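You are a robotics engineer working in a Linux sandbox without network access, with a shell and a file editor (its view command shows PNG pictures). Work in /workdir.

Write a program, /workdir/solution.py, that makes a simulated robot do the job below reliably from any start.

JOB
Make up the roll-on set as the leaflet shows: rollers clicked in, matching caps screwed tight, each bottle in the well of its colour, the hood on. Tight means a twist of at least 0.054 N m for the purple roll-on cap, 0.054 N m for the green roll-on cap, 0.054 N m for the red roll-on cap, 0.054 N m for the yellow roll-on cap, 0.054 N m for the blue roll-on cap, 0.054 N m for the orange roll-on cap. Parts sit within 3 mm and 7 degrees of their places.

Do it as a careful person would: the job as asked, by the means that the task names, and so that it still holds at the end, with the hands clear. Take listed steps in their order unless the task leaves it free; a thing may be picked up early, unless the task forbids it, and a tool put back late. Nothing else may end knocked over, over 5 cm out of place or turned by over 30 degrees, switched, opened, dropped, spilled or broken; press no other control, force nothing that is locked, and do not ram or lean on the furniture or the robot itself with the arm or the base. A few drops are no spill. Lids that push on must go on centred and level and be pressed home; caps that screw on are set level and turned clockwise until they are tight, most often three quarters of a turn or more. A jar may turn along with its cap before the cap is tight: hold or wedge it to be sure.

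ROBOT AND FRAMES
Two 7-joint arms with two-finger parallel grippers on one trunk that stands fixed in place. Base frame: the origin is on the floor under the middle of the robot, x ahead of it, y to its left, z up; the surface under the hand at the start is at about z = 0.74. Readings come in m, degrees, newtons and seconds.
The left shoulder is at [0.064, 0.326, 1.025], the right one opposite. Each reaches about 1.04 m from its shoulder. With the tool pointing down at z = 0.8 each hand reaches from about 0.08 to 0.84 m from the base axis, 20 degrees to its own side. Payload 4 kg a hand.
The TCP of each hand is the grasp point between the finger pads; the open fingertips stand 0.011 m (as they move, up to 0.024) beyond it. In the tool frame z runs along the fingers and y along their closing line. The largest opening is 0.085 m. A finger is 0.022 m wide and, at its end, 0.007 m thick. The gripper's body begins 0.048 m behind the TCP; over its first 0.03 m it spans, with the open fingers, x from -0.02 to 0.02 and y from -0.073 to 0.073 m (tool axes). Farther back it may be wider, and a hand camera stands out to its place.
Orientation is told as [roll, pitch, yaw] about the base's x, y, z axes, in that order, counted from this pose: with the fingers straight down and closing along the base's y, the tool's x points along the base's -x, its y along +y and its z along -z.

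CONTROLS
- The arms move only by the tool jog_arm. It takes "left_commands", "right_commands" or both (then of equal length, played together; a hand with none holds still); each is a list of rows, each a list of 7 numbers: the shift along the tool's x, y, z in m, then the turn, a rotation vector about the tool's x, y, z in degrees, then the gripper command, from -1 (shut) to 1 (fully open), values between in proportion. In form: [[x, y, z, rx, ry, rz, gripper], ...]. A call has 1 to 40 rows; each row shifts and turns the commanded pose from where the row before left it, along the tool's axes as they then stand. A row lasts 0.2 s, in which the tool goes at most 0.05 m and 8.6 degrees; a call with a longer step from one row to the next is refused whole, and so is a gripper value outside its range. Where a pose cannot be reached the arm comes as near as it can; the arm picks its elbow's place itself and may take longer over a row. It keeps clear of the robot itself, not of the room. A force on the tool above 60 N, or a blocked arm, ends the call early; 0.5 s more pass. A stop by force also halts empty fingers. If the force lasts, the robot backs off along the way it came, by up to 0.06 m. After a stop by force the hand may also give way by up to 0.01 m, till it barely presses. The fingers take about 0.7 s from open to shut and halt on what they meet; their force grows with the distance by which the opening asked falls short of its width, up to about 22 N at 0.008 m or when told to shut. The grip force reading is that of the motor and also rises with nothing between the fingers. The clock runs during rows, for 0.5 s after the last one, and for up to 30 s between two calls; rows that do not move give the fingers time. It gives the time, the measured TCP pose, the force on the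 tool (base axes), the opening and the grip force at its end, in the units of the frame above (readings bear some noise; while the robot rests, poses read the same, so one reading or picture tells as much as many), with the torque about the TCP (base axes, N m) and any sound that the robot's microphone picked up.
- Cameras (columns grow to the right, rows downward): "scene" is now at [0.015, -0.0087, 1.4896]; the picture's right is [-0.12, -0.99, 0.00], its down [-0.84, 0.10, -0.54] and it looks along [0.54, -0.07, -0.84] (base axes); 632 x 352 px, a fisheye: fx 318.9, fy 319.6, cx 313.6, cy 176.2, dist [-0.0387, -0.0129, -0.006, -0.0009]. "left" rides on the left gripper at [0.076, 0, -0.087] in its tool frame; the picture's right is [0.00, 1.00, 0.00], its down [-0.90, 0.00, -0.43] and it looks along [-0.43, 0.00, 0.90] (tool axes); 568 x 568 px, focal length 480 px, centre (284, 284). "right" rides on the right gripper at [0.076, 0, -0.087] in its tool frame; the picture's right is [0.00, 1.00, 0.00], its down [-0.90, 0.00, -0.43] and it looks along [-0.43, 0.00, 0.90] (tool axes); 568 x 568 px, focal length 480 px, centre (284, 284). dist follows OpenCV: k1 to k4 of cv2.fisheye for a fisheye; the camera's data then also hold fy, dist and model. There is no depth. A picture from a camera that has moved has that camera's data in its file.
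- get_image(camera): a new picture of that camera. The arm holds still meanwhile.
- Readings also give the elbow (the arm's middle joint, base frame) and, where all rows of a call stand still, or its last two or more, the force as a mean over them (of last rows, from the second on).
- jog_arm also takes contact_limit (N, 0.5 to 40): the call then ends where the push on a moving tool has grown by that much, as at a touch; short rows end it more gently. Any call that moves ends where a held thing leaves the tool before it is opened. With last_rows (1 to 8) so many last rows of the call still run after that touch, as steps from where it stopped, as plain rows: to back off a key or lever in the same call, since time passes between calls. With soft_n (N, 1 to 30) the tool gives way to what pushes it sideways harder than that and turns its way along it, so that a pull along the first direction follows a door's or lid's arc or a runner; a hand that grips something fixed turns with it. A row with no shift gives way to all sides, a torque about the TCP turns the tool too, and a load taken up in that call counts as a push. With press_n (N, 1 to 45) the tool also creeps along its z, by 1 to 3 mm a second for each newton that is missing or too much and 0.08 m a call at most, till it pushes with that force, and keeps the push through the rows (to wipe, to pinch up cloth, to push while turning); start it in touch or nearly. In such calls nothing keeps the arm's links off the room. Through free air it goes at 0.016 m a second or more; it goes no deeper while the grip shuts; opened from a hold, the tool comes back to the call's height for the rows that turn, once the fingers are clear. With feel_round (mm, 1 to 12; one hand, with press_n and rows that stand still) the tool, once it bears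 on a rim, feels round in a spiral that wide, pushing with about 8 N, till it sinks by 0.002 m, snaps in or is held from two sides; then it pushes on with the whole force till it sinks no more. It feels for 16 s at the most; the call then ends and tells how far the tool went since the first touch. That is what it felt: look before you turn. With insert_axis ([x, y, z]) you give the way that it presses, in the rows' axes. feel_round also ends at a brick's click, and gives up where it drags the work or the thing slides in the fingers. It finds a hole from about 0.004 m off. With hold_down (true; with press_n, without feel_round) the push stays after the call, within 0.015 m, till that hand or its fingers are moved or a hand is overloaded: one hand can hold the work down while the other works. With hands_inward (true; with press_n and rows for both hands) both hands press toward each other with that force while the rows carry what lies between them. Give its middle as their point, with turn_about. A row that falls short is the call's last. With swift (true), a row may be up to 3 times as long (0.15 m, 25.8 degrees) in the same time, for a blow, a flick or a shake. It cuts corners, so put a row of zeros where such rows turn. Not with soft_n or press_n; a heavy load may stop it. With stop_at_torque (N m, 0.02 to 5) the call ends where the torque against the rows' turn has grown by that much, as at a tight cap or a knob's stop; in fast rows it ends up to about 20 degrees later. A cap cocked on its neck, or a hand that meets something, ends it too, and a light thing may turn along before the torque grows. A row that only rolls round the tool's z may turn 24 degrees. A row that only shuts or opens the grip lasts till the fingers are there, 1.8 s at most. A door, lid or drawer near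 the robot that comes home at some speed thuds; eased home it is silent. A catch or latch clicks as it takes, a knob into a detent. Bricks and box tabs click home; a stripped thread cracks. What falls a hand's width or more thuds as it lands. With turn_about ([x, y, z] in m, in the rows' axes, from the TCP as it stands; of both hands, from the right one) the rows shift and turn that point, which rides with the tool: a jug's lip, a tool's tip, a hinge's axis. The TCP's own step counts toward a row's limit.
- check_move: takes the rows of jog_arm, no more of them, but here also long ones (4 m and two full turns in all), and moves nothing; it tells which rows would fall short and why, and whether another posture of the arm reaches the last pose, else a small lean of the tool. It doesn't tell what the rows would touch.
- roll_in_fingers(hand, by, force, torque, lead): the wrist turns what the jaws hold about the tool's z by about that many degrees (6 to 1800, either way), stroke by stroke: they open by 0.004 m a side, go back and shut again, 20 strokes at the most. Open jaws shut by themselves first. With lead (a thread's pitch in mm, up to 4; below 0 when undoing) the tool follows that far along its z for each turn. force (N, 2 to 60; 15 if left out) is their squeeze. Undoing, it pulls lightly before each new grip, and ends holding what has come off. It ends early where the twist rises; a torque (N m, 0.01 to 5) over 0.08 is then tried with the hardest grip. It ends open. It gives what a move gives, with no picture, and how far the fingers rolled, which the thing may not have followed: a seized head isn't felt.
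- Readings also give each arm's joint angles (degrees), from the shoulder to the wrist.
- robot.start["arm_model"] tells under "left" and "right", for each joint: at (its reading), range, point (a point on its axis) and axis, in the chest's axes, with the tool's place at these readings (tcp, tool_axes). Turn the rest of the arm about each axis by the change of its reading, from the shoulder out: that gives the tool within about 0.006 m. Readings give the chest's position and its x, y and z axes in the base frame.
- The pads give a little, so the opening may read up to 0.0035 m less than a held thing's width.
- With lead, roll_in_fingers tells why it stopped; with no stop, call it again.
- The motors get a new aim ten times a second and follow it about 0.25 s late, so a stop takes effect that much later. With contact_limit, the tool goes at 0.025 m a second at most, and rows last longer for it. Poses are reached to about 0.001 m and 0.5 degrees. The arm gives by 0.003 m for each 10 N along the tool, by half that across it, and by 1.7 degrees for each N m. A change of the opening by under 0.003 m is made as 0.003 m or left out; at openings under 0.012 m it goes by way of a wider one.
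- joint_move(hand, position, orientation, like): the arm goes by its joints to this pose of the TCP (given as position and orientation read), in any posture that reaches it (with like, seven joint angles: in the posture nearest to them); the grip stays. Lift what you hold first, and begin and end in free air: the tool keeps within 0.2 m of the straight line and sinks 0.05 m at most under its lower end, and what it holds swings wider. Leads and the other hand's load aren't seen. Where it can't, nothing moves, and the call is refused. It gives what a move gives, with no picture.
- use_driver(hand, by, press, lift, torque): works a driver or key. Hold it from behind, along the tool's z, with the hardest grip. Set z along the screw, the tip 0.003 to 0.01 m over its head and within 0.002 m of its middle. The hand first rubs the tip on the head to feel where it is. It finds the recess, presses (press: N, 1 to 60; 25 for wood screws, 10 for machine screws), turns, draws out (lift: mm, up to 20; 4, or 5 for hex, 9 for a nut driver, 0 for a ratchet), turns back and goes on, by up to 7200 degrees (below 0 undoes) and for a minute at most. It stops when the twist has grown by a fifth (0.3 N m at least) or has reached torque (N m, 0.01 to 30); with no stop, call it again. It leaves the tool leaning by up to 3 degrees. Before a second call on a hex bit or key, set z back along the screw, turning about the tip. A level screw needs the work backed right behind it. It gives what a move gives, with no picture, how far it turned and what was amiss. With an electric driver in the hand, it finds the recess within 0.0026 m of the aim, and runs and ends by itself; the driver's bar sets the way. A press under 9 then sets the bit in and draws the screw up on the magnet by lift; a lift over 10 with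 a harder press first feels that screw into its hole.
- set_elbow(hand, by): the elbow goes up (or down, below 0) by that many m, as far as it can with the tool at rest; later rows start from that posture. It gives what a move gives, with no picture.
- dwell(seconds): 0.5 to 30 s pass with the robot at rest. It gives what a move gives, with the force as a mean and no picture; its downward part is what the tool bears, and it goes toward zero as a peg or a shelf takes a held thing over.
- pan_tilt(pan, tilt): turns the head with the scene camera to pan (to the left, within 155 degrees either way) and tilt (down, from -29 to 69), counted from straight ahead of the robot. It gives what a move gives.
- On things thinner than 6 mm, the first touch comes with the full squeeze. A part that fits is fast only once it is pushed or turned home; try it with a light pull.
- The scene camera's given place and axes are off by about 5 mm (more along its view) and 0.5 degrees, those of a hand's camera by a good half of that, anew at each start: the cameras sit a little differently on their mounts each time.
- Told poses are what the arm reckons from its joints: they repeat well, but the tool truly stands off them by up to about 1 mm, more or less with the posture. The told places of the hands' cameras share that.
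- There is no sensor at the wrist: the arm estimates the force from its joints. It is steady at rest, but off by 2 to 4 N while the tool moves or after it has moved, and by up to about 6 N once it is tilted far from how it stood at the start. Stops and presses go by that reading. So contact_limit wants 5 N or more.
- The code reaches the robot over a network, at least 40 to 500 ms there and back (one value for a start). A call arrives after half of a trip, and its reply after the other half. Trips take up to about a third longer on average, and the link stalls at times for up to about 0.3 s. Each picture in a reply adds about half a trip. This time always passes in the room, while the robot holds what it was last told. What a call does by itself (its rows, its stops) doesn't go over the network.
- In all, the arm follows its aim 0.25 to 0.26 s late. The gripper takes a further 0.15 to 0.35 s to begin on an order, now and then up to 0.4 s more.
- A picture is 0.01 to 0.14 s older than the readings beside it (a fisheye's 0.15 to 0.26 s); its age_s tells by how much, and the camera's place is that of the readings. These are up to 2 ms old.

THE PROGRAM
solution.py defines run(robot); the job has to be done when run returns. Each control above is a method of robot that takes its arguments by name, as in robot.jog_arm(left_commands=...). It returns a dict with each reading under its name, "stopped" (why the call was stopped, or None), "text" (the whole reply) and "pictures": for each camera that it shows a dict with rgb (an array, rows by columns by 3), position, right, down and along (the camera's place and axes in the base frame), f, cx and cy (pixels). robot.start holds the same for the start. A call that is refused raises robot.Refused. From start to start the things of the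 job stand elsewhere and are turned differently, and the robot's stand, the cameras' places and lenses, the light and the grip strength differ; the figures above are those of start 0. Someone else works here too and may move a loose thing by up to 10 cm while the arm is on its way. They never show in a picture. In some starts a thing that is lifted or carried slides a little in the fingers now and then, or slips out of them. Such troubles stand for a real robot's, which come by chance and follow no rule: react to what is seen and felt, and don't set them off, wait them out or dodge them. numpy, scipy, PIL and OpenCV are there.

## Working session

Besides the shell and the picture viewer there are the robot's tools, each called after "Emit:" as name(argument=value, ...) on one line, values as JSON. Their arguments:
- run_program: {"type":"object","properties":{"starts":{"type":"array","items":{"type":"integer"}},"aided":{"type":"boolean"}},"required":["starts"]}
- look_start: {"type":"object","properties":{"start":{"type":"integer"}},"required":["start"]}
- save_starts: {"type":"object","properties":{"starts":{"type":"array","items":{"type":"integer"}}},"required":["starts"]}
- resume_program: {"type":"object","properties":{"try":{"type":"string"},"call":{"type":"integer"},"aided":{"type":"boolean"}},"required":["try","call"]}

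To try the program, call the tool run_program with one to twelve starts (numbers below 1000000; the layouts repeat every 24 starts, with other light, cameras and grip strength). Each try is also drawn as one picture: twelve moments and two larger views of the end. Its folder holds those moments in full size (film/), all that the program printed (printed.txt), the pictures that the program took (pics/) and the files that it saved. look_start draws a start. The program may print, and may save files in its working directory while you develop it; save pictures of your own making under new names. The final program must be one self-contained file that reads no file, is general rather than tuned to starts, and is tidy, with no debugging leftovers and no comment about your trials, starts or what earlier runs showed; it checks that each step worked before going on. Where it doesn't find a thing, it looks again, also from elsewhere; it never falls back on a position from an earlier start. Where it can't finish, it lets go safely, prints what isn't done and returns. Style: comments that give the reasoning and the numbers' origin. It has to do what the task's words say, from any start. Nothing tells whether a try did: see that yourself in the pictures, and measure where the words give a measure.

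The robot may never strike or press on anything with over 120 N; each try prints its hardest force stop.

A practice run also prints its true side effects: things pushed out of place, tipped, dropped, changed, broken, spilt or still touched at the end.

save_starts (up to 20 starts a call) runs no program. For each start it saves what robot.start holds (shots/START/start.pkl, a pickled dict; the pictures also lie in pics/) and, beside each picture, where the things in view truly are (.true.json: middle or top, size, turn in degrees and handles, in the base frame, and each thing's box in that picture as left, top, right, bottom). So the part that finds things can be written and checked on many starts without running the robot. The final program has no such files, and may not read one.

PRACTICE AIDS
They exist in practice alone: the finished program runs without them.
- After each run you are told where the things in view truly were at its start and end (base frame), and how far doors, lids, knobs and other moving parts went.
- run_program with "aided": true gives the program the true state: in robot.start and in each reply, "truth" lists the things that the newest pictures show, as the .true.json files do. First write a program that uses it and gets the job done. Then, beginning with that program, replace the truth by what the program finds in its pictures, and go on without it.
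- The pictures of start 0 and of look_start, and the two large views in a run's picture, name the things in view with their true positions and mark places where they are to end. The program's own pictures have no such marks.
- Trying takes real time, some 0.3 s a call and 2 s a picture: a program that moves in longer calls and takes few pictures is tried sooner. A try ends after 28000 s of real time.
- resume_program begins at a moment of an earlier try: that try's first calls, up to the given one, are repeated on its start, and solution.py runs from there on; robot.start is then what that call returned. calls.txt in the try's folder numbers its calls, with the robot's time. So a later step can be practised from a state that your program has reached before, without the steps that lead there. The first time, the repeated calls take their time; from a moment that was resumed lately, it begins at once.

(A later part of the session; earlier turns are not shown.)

```bash
cd /workdir; sed -n 420,530p src/30_vision.py; cat src/40_arm.py
```

```text
        sight = cap.pose.inverse().apply(view.eye) - UP * height
        frontal = outward * sight[2] / np.linalg.norm(sight) - 0.25
        side = [level_way(heading_of(sight) + a) * radius + UP * (height - outward * 0.006) for a in range(-50, 51, 10)]
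        middle, rim, side = (np.percentile(view.at("dark", cap.pose.apply(np.array(points))), share) for points, share
                             in ((ring(0.0035, height), 75), (ring(0.0082, height), 40), (side, 50)))
        # This sum is 0.6 at the most for a closed end, and 1 at the least for an open one.
        hollow = middle - rim + (middle - side) / 2
        if frontal > 0 and np.isfinite(hollow):
            lead -= outward * frontal * np.clip(hollow - 0.8, -0.3, 0.3) / np.linalg.norm(sight)
    return lead


def turned_over(thing):
    """The thing's pose with its two ends exchanged."""
    return thing.pose @ Pose(UP * sum(ROUND[thing.kind][1:]), turn("x", 180))


def sight_of(views, thing, others):
    cue = thing.colour if thing.kind == "cap" else CUES[thing.kind]
    return Sighting(views, SHAPES[thing.kind], cue, [other for other in others if other is not thing])


def rest_on_table(views, thing, others):
    """Tries every way in which a round part can rest about where it is; gives the best one's contrast."""
    sighting = sight_of(views, thing, others)
    for _ in range(2):
        sides, upright = resting_poses(thing.kind, thing.middle)
        poses = sorted(sides, key=sighting.contrast)[-3:] + [upright]
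        poses = [sighting.settle(pose, 0.005, 12.0) for pose in poses]
        # From above, a short part on its end looks much like one on its side, which is far more likely.
        odds = [1, 1, 1, 1 if thing.kind == "bottle" else 0.8]
        thing.pose = poses[np.argmax([sighting.contrast(pose) * odd for pose, odd in zip(poses, odds)])]
        if sighting.contrast(thing.pose) < 0.12:
            return 0.0
    thing.pose = sighting.refine(thing.pose, 0.002, 12.0)
    if thing.kind == "cap" and open_end_lead(views, thing) < 0:
        thing.pose = turned_over(thing)
    return sighting.contrast(thing.pose)


def find_round(views, kind, colour, others, count):
    """Matches for a bottle, a roller or one colour's cap, each with its score."""
    grid = Map(AREA, 0.002)
    radius, low, high = ROUND[kind]
    small = [other for other in others if other.kind in ROUND]
    searches = [(radius, radius * 0.75, (high - low) * 0.6, count + 4)]
    if kind == "bottle":
        searches.append((0.05, 0.007, 0.018, count + 8))
    found = []
    for height, disc, gap, most in searches:
        spots = grid.spots(views, colour if kind == "cap" else CUES[kind], TABLE + height, disc, gap, small)
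        spots = [spot + UP * (TABLE + radius) for spot in spots]
        for spot in [spot for spot in spots if all(other.distance(spot[None])[0] > 0.002 for other in others)][:most]:
            thing = Thing(kind, Pose(spot), colour)
            near = facing(views, spot, 4)
            score = rest_on_table(near, thing, others)
            if score > 0:
                # Parts of the set lie free, unlike glints on the other kits and drawings on the leaflets.
                around = ring(0.022, TABLE) + [*thing.middle[:2], 0]
                bare = [sample(uncovered(view, "bare", others + [thing]), view.project(around)) for view in near]
                score *= 0.4 + 0.6 * mean_of(np.array(bare), empty=0.0)
                if kind == "bottle":
                    thing.colour, shown = label_colour(facing(views, thing.middle, 9), thing)
                    score *= ramp(shown, 0.03, 0.15)
                found.append((thing, score))
    return found


def table_cells(views):
    """Which cells of the room's map lie on the table: its bare wood, and all that is behind that."""
    grid = Map(AREA, VOXEL)
    bare = ndimage.binary_opening(mean_of(grid.layers(views, "bare", TABLE), 0, 0.0) > 0.6, iterations=2)
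    labels, _ = ndimage.label(bare)
    cells = np.argwhere(labels == np.bincount(labels[bare]).argmax())[:, ::-1]
    table = np.zeros(bare.shape, np.uint8)
    cv2.fillConvexPoly(table, cv2.convexHull(np.r_[cells, cells + [0, len(grid.xs)]].astype(np.int32)), 1)
    return table > 0


def foreign_heights(views, things):
    """How high anything but the set's parts may stand on each cell: a ray that ends on bare wood met nothing."""
    grid = Map(AREA, VOXEL)
    parts = [thing.pose.apply(thing.points()) for thing in things]
    free = [np.where(view.camera.covered(view.tool, parts, 6), np.float32(1), view.cue("bare")) for view in views]
    free = [cv2.erode(np.nan_to_num(image), np.ones((5, 5), np.uint8)) for image in free]
    filled = ndimage.binary_erosion(table_cells(views), iterations=2, border_value=1)
    levels = []
    for height in np.arange(0.5, 30) * VOXEL:
        for view, image in zip(views, free):
            filled = filled & ~(grid.lay(view, image, TABLE + height) > 0.5)
        levels.append(filled)
    seen = ndimage.binary_erosion(np.isfinite(grid.layers(views, "bare", TABLE)).any(0), iterations=2)
    heights = np.sum(levels, 0) * VOXEL * seen
    # Rays pass a wide, flat thing too steeply to show that it is flat. The black roller holder is one.
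    black = ndimage.binary_opening(mean_of(grid.layers(views, "black", TABLE + 0.014), 0, 0.0) > 0.6, iterations=2)
    holder = ndimage.binary_dilation(ndimage.binary_fill_holes(black), iterations=3)
    heights[holder] = np.minimum(heights[holder], 0.015)
    # What reaches the map's far edge is a leaflet: 0.27 m high, leaning back from its foot by 20 degrees.
    # Gaps are closed where it shows drawings of wood, and where the hood hides its foot.
    paper = ndimage.grey_opening(levels[0] & ~holder, (3, 15), mode="nearest")
    labels, _ = ndimage.label(ndimage.grey_closing(paper, (11, 1), mode="nearest"))
    leaflets = np.isin(labels, labels[-1]) & (labels > 0)
    leaflets = ndimage.grey_closing(leaflets, (1, round(0.3 / VOXEL)), mode="nearest")
    depth = np.cumsum(np.maximum.accumulate(leaflets, 0), 0) * VOXEL
    return np.where(depth > 0, np.minimum(0.01 + depth / math.tan(math.radians(20)), 0.27), heights)
# ---------------------------------------------------------------- the arms

FULL_OPENING = 0.085
# Room that a travelling hand leaves around itself: the arm's simple model is off by up to 16 mm.
TRAVEL_ROOM = 0.025
# It also stays above the height of a bottle, since someone may have moved one.
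TRAVEL_FLOOR = TABLE + BOTTLE_HEIGHT + 0.012


class Dropped(Trouble):
    """The thing in the fingers has left them."""


class Refusal(Trouble):
    """The robot would not do a call."""


class Link:
    """The robot, its latest readings and how many snaps it has heard."""

    def __init__(self, robot):
        self.robot = robot
        self.readings = robot.start
        self.snaps = 0

    def call(self, control, **arguments):
        try:
            reply = getattr(self.robot, control)(**arguments)
        except self.robot.Refused as refusal:
            raise Refusal(f"{control} was refused: {refusal}")
        if "left_position" in reply:
            self.readings = reply
        self.snaps += any("heard" in line and ("snap" in line or "click" in line) for line in reply["text"].split("\n"))
        return reply


class Arm:
    def __init__(self, link, room, name):
        self.link, self.room, self.name = link, room, name
        self.side = 1 if name == "left" else -1
        self.chain = Chain(link.robot.start, name)
        self.other = None
        self.order = self.width
        # The thing in the fingers, its pose in the tool's frame, and the tool's pose and opening when it was taken.
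        self.load = None
        self.grasp = None
        self.taken_at = None
        self.held_width = 0.0
        picture = link.robot.start["pictures"][name]
        told = Pose(picture["position"], np.array([picture["right"], picture["down"], picture["along"]]).T)
        mount = self.pose.inverse() @ told
        self.camera = Camera(Pose(mount.p, Rotation.from_matrix(mount.R).as_matrix()), picture)

    def reading(self, name):
        return np.array(self.link.readings[f"{self.name}_{name}"], float)

    @property
    def pose(self):
        return Pose(self.reading("position"), axes_from_angles(self.reading("orientation")))

    @property
    def joints(self):
        return self.reading("joint angles")

    @property
    def width(self):
        return float(self.reading("width"))

    def load_points(self):
        """What the load hides from the camera, in the tool's frame. The hood is clear."""
        return self.grasp.apply(self.load.points()) if self.load and self.load.kind != "hood" else None

    def look(self, at_load=False):
        """A view of the room, without what the load hides; or one of the load, in the frame SLIDING."""
        picture = self.link.call("get_image", camera=self.name)["pictures"][self.name]
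        if at_load:
            return View(picture["rgb"], self.camera, SLIDING, self.width)
        return View(picture["rgb"], self.camera, self.pose, self.width, self.load_points())

    def run_rows(self, rows, **options):
        grip = min(1.0, 2 * self.order / FULL_OPENING - 1)
        rows = [[float(v) for v in row] + [grip] for row in rows]
        for first in range(0, len(rows), 40):
            reply = self.link.call("jog_arm", **{self.name + "_commands": rows[first:first + 40]}, **options)
            self.check_load()
            if reply["stopped"]:
                break
        return reply

    def check_load(self):
        if self.load and self.width < self.held_width - 0.004:
            thing, self.load = self.load, None
            raise Dropped(f"the {thing} slipped out of the fingers")

    def open(self, width):
        if self.load:
            self.load.pose, self.load = self.pose @ self.grasp, None
        if width != self.order:
            self.order = width
            self.run_rows([[0] * 6])

    def shut(self):
        self.order = 0.0
        self.run_rows([[0] * 6])

    def jog(self, goal, step=0.03, **options):
        """A straight move. It is counted from the measured pose, so each one takes out the last one's error.
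        The row at rest on its end makes the readings fit a picture taken after it."""
        here = self.pose
        shift = here.R.T @ (goal.p - here.p)
        spin = Rotation.from_matrix(here.R.T @ goal.R).as_rotvec(degrees=True)
        count = max(1, math.ceil(max(np.linalg.norm(shift) / step, np.linalg.norm(spin) / 6)))
        rows = [[*Rotation.from_rotvec(-spin * i / count, degrees=True).apply(shift / count), *spin / count]
                for i in range(count)]
        return self.run_rows(rows + [[0] * 6], **options)

    def shift(self, by, **options):
        return self.jog(self.pose + by, **options)

    def creep(self, goal, way=-UP):
        """Arrives within 0.7 mm across the way: the joints stick by 1 mm, but alike in short steps along one way."""
        for short in (0.004, 0.002, 0.0):
            self.jog(goal + -short * way)
        # The ends of the block show an error in the hand's heading too.
        points = self.grasp.apply(self.load.points()) if self.load else np.zeros((1, 3))
        for _ in range(4):
            if np.linalg.norm(np.cross(self.pose.apply(points) - goal.apply(points), way), axis=1).max() > 0.0007:
                self.jog(goal)

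    def feel_along(self, goal, way, distance):
        """Comes to the goal along a way, ready to stop at a touch, and creeps the last millimetres."""
        self.jog(goal + -distance * way)
        for _ in range(2):
            if not self.jog(goal + -0.006 * way, step=0.005, contact_limit=8)["stopped"]:
                break
        if np.linalg.norm(self.pose.p - goal.p) > 0.009:
            self.jog(goal + -distance * way)
            raise Trouble(f"the {self.name} hand met something")
        self.creep(goal, way)

    def feel_table(self):
        """Touches the table with the fingertips and gives its height as the arm reckons it.
        The force reading is rough, so the touch is made twice."""
        goal = self.pose + -0.008 * UP
        for _ in range(2):
            self.jog(goal, step=0.001, contact_limit=5)
        height = self.pose.apply(hand_points(self.width))[:, 2].min()
        if abs(height - TABLE) > 0.004:
            raise Trouble(f"the {self.name} hand does not feel the table")
        return height

    def skin(self):
        points = hand_points(self.width)
        return np.vstack([points, self.grasp.apply(self.load.points())]) if self.load else points

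    def clearance(self, points):
        """The least distance from points of this hand to the things in the room and to the other hand."""
        other = self.other.pose.apply(self.other.skin())
        near = points[((points > other.min(0) - 0.05) & (points < other.max(0) + 0.05)).all(1)]
        return cKDTree(other).query(near)[0].min(initial=self.room.clearance(points, [self.load]))

    def room_at(self, pose):
        points = pose.apply(self.skin())
        return min(points[:, 2].min() - TABLE, self.clearance(points))

    def can_hover(self, pose, room=0.012):
        return self.chain.posture(pose) is not None and self.room_at(pose) > room

    def travel_margin(self, points):
        """By how much the points of a travelling hand have more room than it needs."""
        return min(points[:, 2].min() - TRAVEL_FLOOR, self.clearance(points) - TRAVEL_ROOM)

    def clear_above(self, pose):
        """The lowest pose straight above from which the hand can travel, so that a part which slips has not far to fall."""
        best, most, skin = pose, -math.inf, self.skin()
        for rise in np.arange(0, 0.25, 0.015):
            raised = self.chain.within_reach(pose + UP * rise) if rise else pose
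            margin = self.travel_margin(raised.apply(skin))
            if margin > most + 0.002 and (not rise or self.chain.posture(raised) is not None):
                best, most = raised, margin
            if most > 0.012:
                break
        return best

    def margins_along(self, postures):
        """By how much the worst of these postures keeps each rule of travel: it has room, is off the trunk,
        stays over the table and not far above it, and holds an open bottle or a box about upright."""
        elbow, wrist, tcp, axes = self.chain.forward(postures)
        upright = self.load and self.load.kind in ("bottle", "block", "hood") and not self.load.lies
        yield self.chain.off_trunk(elbow, wrist, tcp).min()
        yield min(tcp[:, 0].min() - 0.25, 0.55 - abs(tcp[:, 1] - self.side * 0.05).max())
        yield TABLE + (0.4 if self.load else 0.6) - tcp[:, 2].max()
        yield (axes @ self.grasp.R[:, 2])[:, 2].min() - 0.8 if upright else 0.0
        yield self.travel_margin((self.skin() @ axes.transpose(0, 2, 1) + tcp[:, None]).reshape(-1, 3))

    def routes(self, last, chance):
        """Clear paths from the present posture to another, as rows of joint angles: the direct one, ones on which
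        the shoulder lifts the arm more and more, and ones that go round by chance."""
        first = self.joints
        share = np.linspace(0, 1, int(abs(last - first).max() / 3) + 12)[:, None]
        direct = first + share * (last - first)
        lifting = -np.sign(direct[:, 1:2]) * np.eye(7)[1] * np.minimum(1, abs(direct[:, 1:2]) / 25)
        bulge = np.minimum(1, 5 * np.minimum(share, 1 - share))
        least = [min(0.0, margin - 0.004) for margin in self.margins_along([first, last])]
        detours = [lifting * angle for angle in (0, 4, 8, 13, 19, 25)]
        detours += [lifting * chance.uniform(0, 25) + chance.normal(0, spread, 7) for spread in np.linspace(5, 40, 300)]
        for detour in detours:
            path = direct + bulge * detour
            in_range = (abs(path[1:-1]) < self.chain.limit - 1).all() and path[:, 3].min() > 3
            if in_range and all(margin >= bound for margin, bound in zip(self.margins_along(path), least)):
                yield path

    def legs(self, path):
        """Cuts a path where turning the joints evenly would leave it, or would take the tool further
        from a straight line than joint_move allows."""
        start, ends, tcp = 0, [], self.chain.forward(path)[2]
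        while start < len(path) - 1:
            for end in range(len(path) - 1, start, -1):
                share, part = np.linspace(0, 1, end - start + 1)[:, None], slice(start, end + 1)
                strays = abs(path[start] + share * (path[end] - path[start]) - path[part]).max()
                off_line = np.linalg.norm(tcp[start] + share * (tcp[end] - tcp[start]) - tcp[part], axis=1).max()
                if strays < 1.5 and off_line < 0.06 and tcp[part, 2].min() > min(tcp[start, 2], tcp[end, 2]) - 0.025:
                    break
            ends.append(path[end])
            start = end
        return ends

    def follow(self, path, end):
        """Goes along a path by the joints; false if the robot refuses a leg, which then has moved nothing."""
        for joints in self.legs(path):
            _, _, tcp, axes = self.chain.forward(joints)
            pose = end if np.array_equal(joints, path[-1]) else Pose(tcp[0], axes[0])
            try:
                self.link.call("joint_move", hand=self.name, position=[float(v) for v in pose.p],
                               orientation=angles_from_axes(pose.R), like=[float(v) for v in joints])
            except Refusal:
                return False
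            self.check_load()
        return True

    def travel(self, goal):
        """Up, across and down."""
        start, end = self.clear_above(self.pose), self.clear_above(goal)
        if np.linalg.norm(start.p - self.pose.p) > 0.002:
            self.jog(start)
        last = self.chain.posture(end, self.chain.posture(goal))
        if last is None:
            raise Trouble(f"the {self.name} hand does not reach")
        for refused in range(8):
            paths = self.routes(last, np.random.default_rng(refused))
            path = next(itertools.islice(paths, refused * 2, None), None)
            if path is not None and self.follow(path, end):
                break
        else:
            raise Trouble(f"no clear way for the {self.name} hand")
        self.jog(goal)
        if np.linalg.norm(self.pose.p - goal.p) > 0.008:
            raise Trouble(f"the {self.name} hand did not arrive")

    def step_over(self, goal):
        """A short move that keeps the posture: straight if that is clear, else as little higher as it takes."""
        start = self.pose
        least = min(0.008, self.room_at(start), self.room_at(goal)) - 0.001
        for height in min(start.p[2], goal.p[2]) + np.arange(0, 0.15, 0.015):
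            first, last = (pose + UP * max(0, height - pose.p[2]) for pose in (start, goal))
            if all(self.room_at(Pose(p, goal.R)) > least for p in np.linspace(first.p, last.p, 12)):
                break
        else:
            raise Trouble(f"no clear way for the {self.name} hand")
        for pose in (first, last):
            if min(np.linalg.norm(pose.p - end.p) for end in (start, goal)) > 0.001:
                self.jog(self.chain.within_reach(pose))
        self.jog(goal)

    def viewpoint(self, target, heading, tilt, distance):
        """The pose that has the target in the middle of the picture. At a tilt of 25 the camera looks straight down."""
        axes = tool_axes(heading, tilt)
        return Pose(target - axes @ self.camera.mount.apply(UP * distance), axes)

    def view_of(self, target, choices):
        """A view of the target from the first (heading, tilt, distance) that is free and within reach, or None."""
        for choice in choices:
            pose = self.viewpoint(target, *choice)
            if self.can_hover(pose, 0.02):
                self.travel(pose)
                return self.look()
        return None

    def view_pair(self, goal, target, across, apart=0.07):
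        """Two views of the target's points, from a hand's width before the goal pose and from either side.
        They give depth too, and they share the arm's small errors with the move that follows."""
        clear = (~self.camera.blind(self.width, self.load_points())).astype(np.float32)
        best, most = None, 0.0
        stands = ((0.075, 0.01), (0.075, -0.02), (0.11, -0.02), (0.075, 0.03), (0.11, 0.03), (0.075, 0.08), (0.075, 0.13))
        for swing, (back, lift), middle in itertools.product((0, 15, -15), stands, (0.0, -0.5, 0.5)):
            hover = Pose(goal.p + UP * lift - goal.R[:, 2] * back, turn("z", swing) @ goal.R)
            poses = [self.chain.within_reach(hover + across * apart * (middle + share)) for share in (-0.5, 0.5)]
            shown = min(np.nan_to_num(sample(clear, self.camera.project(pose, target))).mean() for pose in poses)
            # A swing of the wrist is only for an arm that cannot fold any further.
            worth = shown * (0.5 if swing else 1)
            if worth > most + 0.1 and all(self.can_hover(pose) for pose in poses):
                best, most = poses, worth
        if best is None:
            raise Trouble(f"the {self.name} hand has no room to look")
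        self.travel(best[0])
        views = [self.look()]
        self.step_over(best[1])
        return views + [self.look()]

    def park(self):
        """High up on its own side, out of the other arm's way and out of its pictures."""
        rest = Pose([0.33, self.side * 0.47, TABLE + 0.3], tool_axes(self.side * 20, 15))
        if np.linalg.norm(self.pose.p - rest.p) > 0.02:
            self.travel(rest)
```

```bash
cd /workdir; cat src/50_plan.py; sed -n 1,250p src/60_job.py
```

```text
# ---------------------------------------------------------------- grips

# For each kind: its width between the pads, the opening that goes round it, and two heights along its
# own z: the fingertips stay above the first, so that the part can go in, and the pads hold the second.
GRIPS = {"block": (BLOCK[1], 0.054, 0.014, 0.022), "bottle": (0.020, 0.032, 0.028, 0.038),
         "roller": (0.0133, 0.025, 0.0005, 0.004), "cap": (0.0196, 0.031, 0.003, 0.0125),
         "hood": (2 * KNOB_RADIUS, 0.032, HOOD[2] + 0.003, HOOD[2] + 0.013)}
# For each kind: how far it goes into its place, and how much too high it may end.
# The latter allows for a part that has slid down in the fingers by 3 mm.
FITS = {"block": (RECESS_DEPTH, 0.0055), "bottle": (WELL_DEPTH, 0.012), "roller": (0.007, 0.0057),
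        "cap": (0.0165, 0.006), "hood": (0.081, 0.01)}
# The arm comes to a height within 1 mm.
TABLE_GAP = 0.001
# The fingers let go by this much: there are only 15 mm between two bottles of the set.
RELEASE = 0.007


class Grip:
    """A way to take a thing. Turned is counted from the axis of a lying part and from the length of a box.
    A grip that only fetches a thing need not leave it free to go into the set."""

    def __init__(self, thing, fetch, turned, tilt, roll=0):
        self.thing, self.fetch, self.turned, self.tilt, self.roll = thing, fetch, turned, tilt, roll
        self.width, self.opening, self.lowest, self.held = GRIPS[thing.kind]
        if thing.lies and turned % 180:
            radius, low, high = ROUND[thing.kind]
            self.width = float(abs(level_way(turned)) @ [2 * radius, high - low, 0])
            self.opening, self.held = min(self.width + 0.01, FULL_OPENING), (low + high) / 2

    def pose(self):
        """The tool's pose for the thing as it is now, or None if the pads would hold too little of it."""
        thing = self.thing
        heading = self.turned + (heading_of(thing.pose.R[:, 2]) if thing.lies else thing.pose.yaw * (thing.kind in BOXES))
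        axes, way, tip = tool_axes(heading, self.tilt, self.roll), level_way(heading), tip_length(self.width)
        centre = thing.pose.apply(UP * self.held)
        if thing.pose.R[2, 2] > 0.5:
            floor = thing.pose.p[2] + self.lowest
        else:
            floor = thing.pose.apply(thing.points())[:, 2].min() + TABLE_GAP
        side = self.opening / 2 + 0.007
        corner = (lattice((-0.011, 0.011), (-side, side), (tip, tip), 1.0) @ axes[2]).min()
        tcp = centre - axes[:, 2] * (centre[2] + corner - floor) / axes[2, 2]
        # The stretch of a level line through the held place that the pads cover.
        along = np.arange(-0.04, 0.04, 0.0005)
        line = (centre + np.outer(along, way) - tcp) @ axes
        covered = along[(abs(line[:, 0]) <= 0.011) & (line[:, 2] < tip - 0.001)]
        if len(covered) < 12:
            return None
        if thing.lies and not self.fetch:
            tcp = tcp + thing.pose.R[:, 2] * (self.lowest - self.held + 0.011 / abs(axes[:, 0] @ way))
        else:
            tcp = tcp - way * covered.mean()
        return Pose(tcp, axes) if (centre - tcp) @ axes[:, 2] < tip - 0.002 else None


def grip_choices(thing, fetch):
    """Grips, and how little each is liked. A lying part is best taken leaning toward its top: when it is set
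    upright, the hand then points a little down and clears the table. The pads reach less far round it
    for that, which the thin roller can spare least. A part that is hemmed in can be fetched by its ends or askew."""
    if thing.lies:
        best = -3 if fetch or thing.kind == "roller" else -12
        for turned, lean, roll in itertools.product((0, 180), (-40, -30, -20, -12, -7, -3, 0, 10, 20, 30, 40), (0, 5, -5, 9, -9)):
            yield Grip(thing, fetch, turned, lean if turned == 0 else -lean, roll), ((lean - best) / 12) ** 2 + (roll / 3) ** 2
        for turned, tilt in itertools.product(range(0, 360, 18), range(-40, 51, 10)):
            if fetch and turned % 180:
                yield Grip(thing, fetch, turned, tilt), 4 + (tilt / 20) ** 2 + 3 * math.sin(math.radians(2 * turned)) ** 2
    elif thing.kind == "block":
        for turned, tilt in itertools.product((0, 180), range(-40, 41, 10)):
            yield Grip(thing, fetch, turned, tilt), (tilt / 15) ** 2
    else:
        for turned, tilt in itertools.product(range(0, 360, 15), range(0, 61, 10)):
            yield Grip(thing, fetch, turned, tilt), (tilt / 15) ** 2


def as_held(thing, tool):
    """The thing's pose in the tool's frame. A round part is spun so that its y is the closing line."""
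    grasp = tool.inverse() @ thing.pose
    return grasp @ Pose([0, 0, 0], turn("z", heading_of(grasp.R[1]) - 90)) if thing.kind in ROUND else grasp


def pose_cost(arm, pose, opening, skip, backs):
    """How awkward and how tight a pose is, also when drawn back along the fingers; infinite if it cannot be."""
    joints = arm.chain.posture(pose)
    if joints is None or (pose.R @ arm.camera.mount.R)[2, 2] > -0.3:
        return math.inf
    hand = hand_points(opening)
    heights = pose.apply(hand)[:, 2] - TABLE
    if heights.min() < 0 or heights[hand[:, 2] < -0.045].min() < 0.012:
        return math.inf
    points = np.vstack([pose.apply(hand - UP * back) for back in backs])
    room = arm.room.clearance(points, skip)
    if room < 0.0005:
        return math.inf
    # The arm is to keep some stretch in hand, and some fold for drawing back.
    stretch = arm.chain.stretch(pose)
    cost = (arm.chain.strain(joints) / 2 + (max(0, stretch - arm.chain.reach + 0.02) / 0.007) ** 2
            + (max(0, 0.35 - stretch) / 0.025) ** 2)
    if room < 0.008:
        # The set's bottles are known better than the rest, and they give way in their wells.
        rest = arm.room.clearance(points, [*skip, *(t for t in arm.room.things if t.fitted and t.kind in ROUND)])
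        cost += (max(0, 0.003 - room) / 0.001) ** 2 + (max(0, 0.008 - rest) / 0.002) ** 2
    return cost


def ending_cost(arm, pose, opening, skip):
    """At the set the closing line is to be level, and the hand is not to lie along the row of bottles."""
    along_row = pose.R[:, 2] @ arm.room.one("plinth").pose.R[:, 0]
    return pose_cost(arm, pose, opening, skip, (0.0, 0.06)) + (pose.R[2, 1] / 0.15) ** 2 + (along_row / 0.35) ** 2


class Plan:
    """Which arm takes a thing with which grip, and the pose in which it is to end. The cheaper plan is the lesser."""

    def __init__(self, cost=math.inf, arm=None, grip=None, goal=None):
        self.cost, self.arm, self.grip, self.goal = cost, arm, grip, goal
        self.thing = grip and grip.thing
        self.aside = grip and grip.fetch

    def __lt__(self, other):
        return self.cost < other.cost


def plan_move(arms, thing, goals, skip, shake, fetch=False):
    """The best way to take a thing and bring it to one of the goals; its cost is infinite if there is none.
    Shake adds chance to the costs, so that a step which has failed is not done in the same way again."""
    chance = np.random.default_rng(round(shake * 100))
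    picks = []
    for (grip, dislike), arm in itertools.product(grip_choices(thing, fetch), arms):
        tool = grip.pose()
        if tool is not None:
            cost = dislike + pose_cost(arm, tool, grip.opening, [thing], (0.0, 0.025, 0.06)) + shake * chance.random()
            picks.append((cost, arm, grip, as_held(thing, tool)))
    spins = [Pose([0, 0, 0], turn("z", a)) for a in (range(0, 360, 10) if thing.kind in ROUND else [0])]
    goals = [goal @ spin for goal in goals for spin in spins]
    best, endings, above = Plan(), {}, UP * (0 if fetch else FITS[thing.kind][0] + 0.012)
    for cost, arm, grip, grasp in sorted(picks, key=lambda pick: pick[0]):
        if cost >= best.cost:
            break
        key = (arm, *np.round(grasp.R, 3).ravel())
        if key not in endings:
            tools = [goal @ grasp.inverse() for goal in goals]
            endings[key] = [ending_cost(arm, tool, grip.width + RELEASE, [thing, *skip]) + shake * chance.random()
                            if abs(tool.R[2, 1]) < 0.25 and arm.chain.stretch(tool + above) < arm.chain.reach - 0.01
                            else math.inf for tool in tools]
        if cost + min(endings[key], default=math.inf) < best.cost:
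            best = Plan(cost + min(endings[key]), arm, grip, goals[np.argmin(endings[key])])
    return best
# ---------------------------------------------------------------- the job

# A cap that rests on its thread has its open end this far above the bottle's bottom; two turns take it 5 mm down.
CAP_REST, CAP_TRAVEL, THREAD_PITCH = 0.0575, 0.005, 2.6
# The job asks for 0.054 N m. The wrist's reading is rough, so nearly twice that is given.
TIGHT = 0.1
# A true part's outline has a contrast of 0.35 or more.
SEEN = 0.25
# A plan that costs this much has a finger within 2 mm of something, or a joint at its end.
AWKWARD = 10.0
# What it costs to move a thing twice.
DETOUR = 4.0


class Job:
    def __init__(self, robot):
        self.link, self.room = Link(robot), Room()
        self.arms = [Arm(self.link, self.room, name) for name in ("left", "right")]
        self.arms[0].other, self.arms[1].other = self.arms[::-1]
        self.calibrated = False
        self.wells = {}
        self.surveys = 0
        self.shake = 0.0
        # Places where a close look did not find the part that was thought to be there.
        self.doubts = []

    def need(self, kind, colour=None):
        thing = self.room.one(kind, colour)
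        if thing is None:
            raise Trouble(f"the {Thing(kind, None, colour)} is nowhere to be seen")
        return thing

    def besides(self, *things):
        """All other parts but those in the hands."""
        return [t for t in self.room.things if t not in things and t not in [arm.load for arm in self.arms]]

    # ------------------------------------------------------------ taking stock

    def sweep(self):
        """Overlapping views straight down on the table, each time from other places."""
        views, axes = [], tool_axes(0, 25.5)
        aside = level_way(137.5 * self.surveys) * 0.035 * (self.surveys > 0)
        self.surveys += 1
        for arm, ys in zip(self.arms, ((0.36, 0.22, 0.08), (-0.47, -0.33, -0.19, -0.05))):
            arm.other.park()
            arm.open(FULL_OPENING)
            for row, x in enumerate((0.44, 0.58, 0.72)):
                for y in ys[::(-1) ** row]:
                    arm.travel(Pose(aside + [x, y, TABLE + 0.38] - axes @ arm.camera.mount.p, axes))
                    views.append(arm.look())
        return views

    def find_set(self, views):
        """Finds the set again."""
        room, plinth = self.room, self.room.fitted("plinth")
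        sighting = Sighting(facing(views, plinth.middle, 4), SHAPES["plinth"], "walnut", self.besides(plinth))
        found = sighting.refine(plinth.pose, 0.008, 3.0)
        if sighting.contrast(found) < SEEN * 0.6:
            matches = find_box(views, "plinth", [])
            if not matches:
                raise Trouble("the plinth is nowhere to be seen")
            found = max(matches, key=lambda match: match[1])[0].pose
        room.move_set(level_motion(plinth.pose, found))

    def missed(self, views):
        """The parts that are not seen at their places in the set."""
        for thing in self.room.things:
            if thing.fitted and thing.kind in ROUND:
                near = facing(views, thing.middle, 6)
                if thing.kind == "bottle":
                    colour, shown = label_colour(near, thing)
                    seen = colour == thing.colour and shown > 0.05
                else:
                    sighting = sight_of(near[:4], thing, [])
                    seen = thing.fast or sighting.contrast(sighting.refine(thing.pose, 0.003, 0.0)) > SEEN * 0.6
                if not seen:
                    yield thing

    def take_stock(self, views):
        """Finds every part that is not in the set, and maps what else is on the table.
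        A part that is missed in the set counts as out of it only if it is found elsewhere."""
        room = self.room
        room.things = [thing for thing in room.things if thing.fitted]
        room.table = table_cells(views)
        missed = list(self.missed(views))

        def trust(match):
            return match[1] * 0.6 ** sum(np.linalg.norm(match[0].middle - place) < 0.01 for place in self.doubts)

        def keep(find, kind, colour=None, count=1):
            wanted = count - len(room.all(kind, colour))
            doubtful = [thing for thing in missed if thing in room.all(kind, colour)]
            for thing, score in sorted(find(wanted + len(doubtful)) if wanted or doubtful else [], key=trust, reverse=True):
                apart = all(np.linalg.norm(thing.middle - other.middle) > 0.01 for other in room.things)
                if score > SEEN and apart and thing.colour == colour and wanted + len(doubtful) > 0:
                    room.things.append(thing)
                    wanted -= 1
                    if wanted < 0:
                        room.things.remove(doubtful.pop())
                        wanted = 0

        for kind in ("block", "plinth", "hood"):
            keep(lambda _: find_box(views, kind, room.things), kind)
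        for colour in COLOURS:
            keep(lambda count: find_round(views, "cap", colour, room.things, count), "cap", colour)
        bottles = functools.cache(lambda: find_round(views, "bottle", None, room.things, 7 - len(room.all("bottle"))))
        for colour in COLOURS:
            keep(lambda _: bottles(), "bottle", colour)
        keep(lambda count: find_round(views, "roller", None, room.things, count), "roller", count=len(COLOURS))
        room.set_heights(foreign_heights(views, room.things))

    def calibrate_cameras(self, views):
        """Each camera looks at the block from all four sides."""
        block = self.need("block")
        for arm in self.arms[::-1]:
            arm.other.park()
            choices = [[(block.pose.yaw + side + off, tilt, 0.21) for off in (0, 20, -20) for tilt in (0, 12, 25, 38, 50)]
                       for side in (0, 90, 180, 270)]
            around = [view for view in (arm.view_of(block.middle, choice) for choice in choices) if view]
            far = facing([view for view in views if view.camera is arm.camera], block.middle, 2)
            block.pose = calibrate(arm.camera, around + far, block.pose)
        self.calibrated = True

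    def survey(self):
        views = self.sweep()
        if not self.calibrated:
            learn_wood(views)
            self.take_stock(views)
            self.calibrate_cameras(views)
        if self.room.fitted("plinth"):
            self.find_set(views)
        self.take_stock(views)
        self.need("hood")
        self.need("plinth").fitted = True

    # ------------------------------------------------------------ taking and putting

    def locate(self, thing, views):
        """Measures a loose part again from close by. A lying one may have rolled or turned a little,
        and a roller's ends are told apart more surely from there."""
        sighting = sight_of(views, thing, self.room.things)
        found = sighting.refine(thing.pose, 0.006, 12.0 if thing.lies else 2.0 * (thing.kind in BOXES), 0.0006)
        if thing.lies and (thing.kind == "roller" or sighting.contrast(found) < 2 * SEEN):
            afresh = Thing(thing.kind, found, thing.colour)
            if rest_on_table(views, afresh, self.besides(thing)) > sighting.contrast(found) + 0.03:
                found, thing.lead = afresh.pose, 0.0
        seen = sighting.contrast(found) > SEEN * 0.8
        if thing.kind == "bottle" and not seen:
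            # In front of the plinth or behind the hood its outline is weak, but its label still shows.
            colour, shown = label_colour(views, Thing("bottle", found))
            seen = colour == thing.colour and shown > 0.35
        if not seen:
            self.doubts.append(thing.middle)
            raise Trouble(f"the {thing} is not where it was")
        thing.pose = found
        if thing.kind == "cap":
            self.weigh_ends(thing, open_end_lead(views, thing))

    @staticmethod
    def weigh_ends(cap, lead):
        """Adds what a view says about a cap's ends to what was known, and turns its pose over if that tips the scale."""
        cap.lead += lead
        if cap.lead < 0:
            cap.pose, cap.lead = turned_over(cap), -cap.lead

    def orient(self, arm, thing):
        """From above, a lying cap's ends look alike and the block's labels do not show: it takes a slanting look."""
        arm.other.park()
        if thing.kind == "block":
            choices = [[(thing.pose.yaw + side + off, tilt, 0.24) for off in (0, 25, -25) for tilt in (60, -10, 50, 0)]
                       for side in (90, 270)]
            views = [view for view in (arm.view_of(thing.middle, choice) for choice in choices) if view]
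            self.locate(thing, views)
            self.wells, thing.lead = read_block(views, thing), 1.0
        else:
            axis = heading_of(thing.pose.R[:, 2])
            view = arm.view_of(thing.middle, [(axis + side, tilt, 0.18) for tilt in (-5, 55, 5, 45) for side in (0, 180)])
            if view:
                self.locate(thing, [view])

    def pick_up(self, plan):
        """Takes the plan's thing; false if it turns out to lie another way than was planned for."""
        arm, grip, thing = plan.arm, plan.grip, plan.thing
        arm.other.park()
        arm.open(grip.opening)
        planned, lay = grip.pose(), thing.lies
        self.locate(thing, arm.view_pair(planned, thing.pose.apply(np.vstack(SHAPES[thing.kind])), planned.R[:, 1]))
        tool = grip.pose()
        if tool is None or thing.lies != lay or tool.R[:, 1] @ planned.R[:, 1] < math.cos(math.radians(15)):
            return False
        arm.step_over(tool + -0.06 * tool.R[:, 2])
        arm.feel_along(tool, tool.R[:, 2], 0.03)
        if thing.lies:
            # An error in height would become one sideways when the part is set upright.
            thing.pose = thing.pose + UP * (arm.feel_table() + ROUND[thing.kind][0] - thing.pose.p[2])
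            tool = grip.pose()
            arm.jog(tool)
        arm.shut()
        if not GRIPS[thing.kind][0] - 0.003 < arm.width < grip.width + 0.003:
            raise Trouble(f"the fingers did not get the {thing}")
        # The pads square the part and bring it to their middle.
        grasp = as_held(thing, tool) + tool.R.T @ (tool.p - arm.pose.p) * [1, 0, 1]
        arm.load, arm.grasp, arm.taken_at, arm.held_width = thing, grasp, arm.pose, arm.width
        arm.shift(UP * 0.03, step=0.01)
        return True

    def let_go(self, arm):
        arm.open(min(FULL_OPENING, arm.width + RELEASE))
        arm.jog(arm.chain.within_reach(arm.pose + -0.05 * arm.pose.R[:, 2]), step=0.01)

    def put_down(self, arm, tool):
        """Sets the load on the table, with the tool at about this pose; it may have slid down in the fingers."""
        arm.travel(arm.chain.within_reach(tool + UP * 0.03))
        for _ in range(2):
            arm.jog(tool + -0.002 * UP, step=0.003, contact_limit=6)
        self.let_go(arm)

    def free_places(self, thing):
        """Roomy poses on the table: for the hood out of the hands' way to the set, for the rest well within reach."""
        room = self.room
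        lane = self.need("plinth").pose.apply(lattice((-0.16, 0.16), (-0.4, 0.0), (0.02, 0.02), 0.04))
        places = []
        for (x, y, _), heading in itertools.product(lattice((0.36, 0.72), (-0.44, 0.36), (0, 0), 0.04), (0, 45, 90, -45)):
            if thing.kind in ("roller", "cap"):
                pose = lying(x, y, TABLE + ROUND[thing.kind][0], heading)
            else:
                pose = standing(x, y, TABLE, heading)
            points = pose.apply(thing.points())
            if all(room.on_table(points + 0.04 * way) for way in ring(1.0, 0, 4)):
                worth = min(room.clearance(points, [thing]), 0.07)
                if thing.kind == "hood":
                    worth += min(Thing("hood", pose).distance(lane).min(), 0.06) - 0.01 * np.linalg.norm(pose.p - thing.pose.p)
                else:
                    worth -= 0.1 * abs(x - 0.5) + 0.02 * abs(y)
                places.append((worth, pose))
        best = [pose for _, pose in sorted(places, key=lambda place: -place[0])[:12]]
        return best + [Pose(pose.p, turn("z", 180) @ pose.R) for pose in best]

    def plan_aside(self, thing):
        return plan_move(self.arms, thing, self.free_places(thing), (), self.shake, fetch=True)

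    def put_aside(self, plan):
        if self.pick_up(plan):
            self.put_down(plan.arm, plan.goal @ plan.arm.grasp.inverse())

    def make_room(self, cost, cost_of_step, beside=()):
        """Moves the hood, or a loose part beside the given things, if an awkward step gets easier by that;
        tells whether it did."""
        if cost < AWKWARD:
            return False
```

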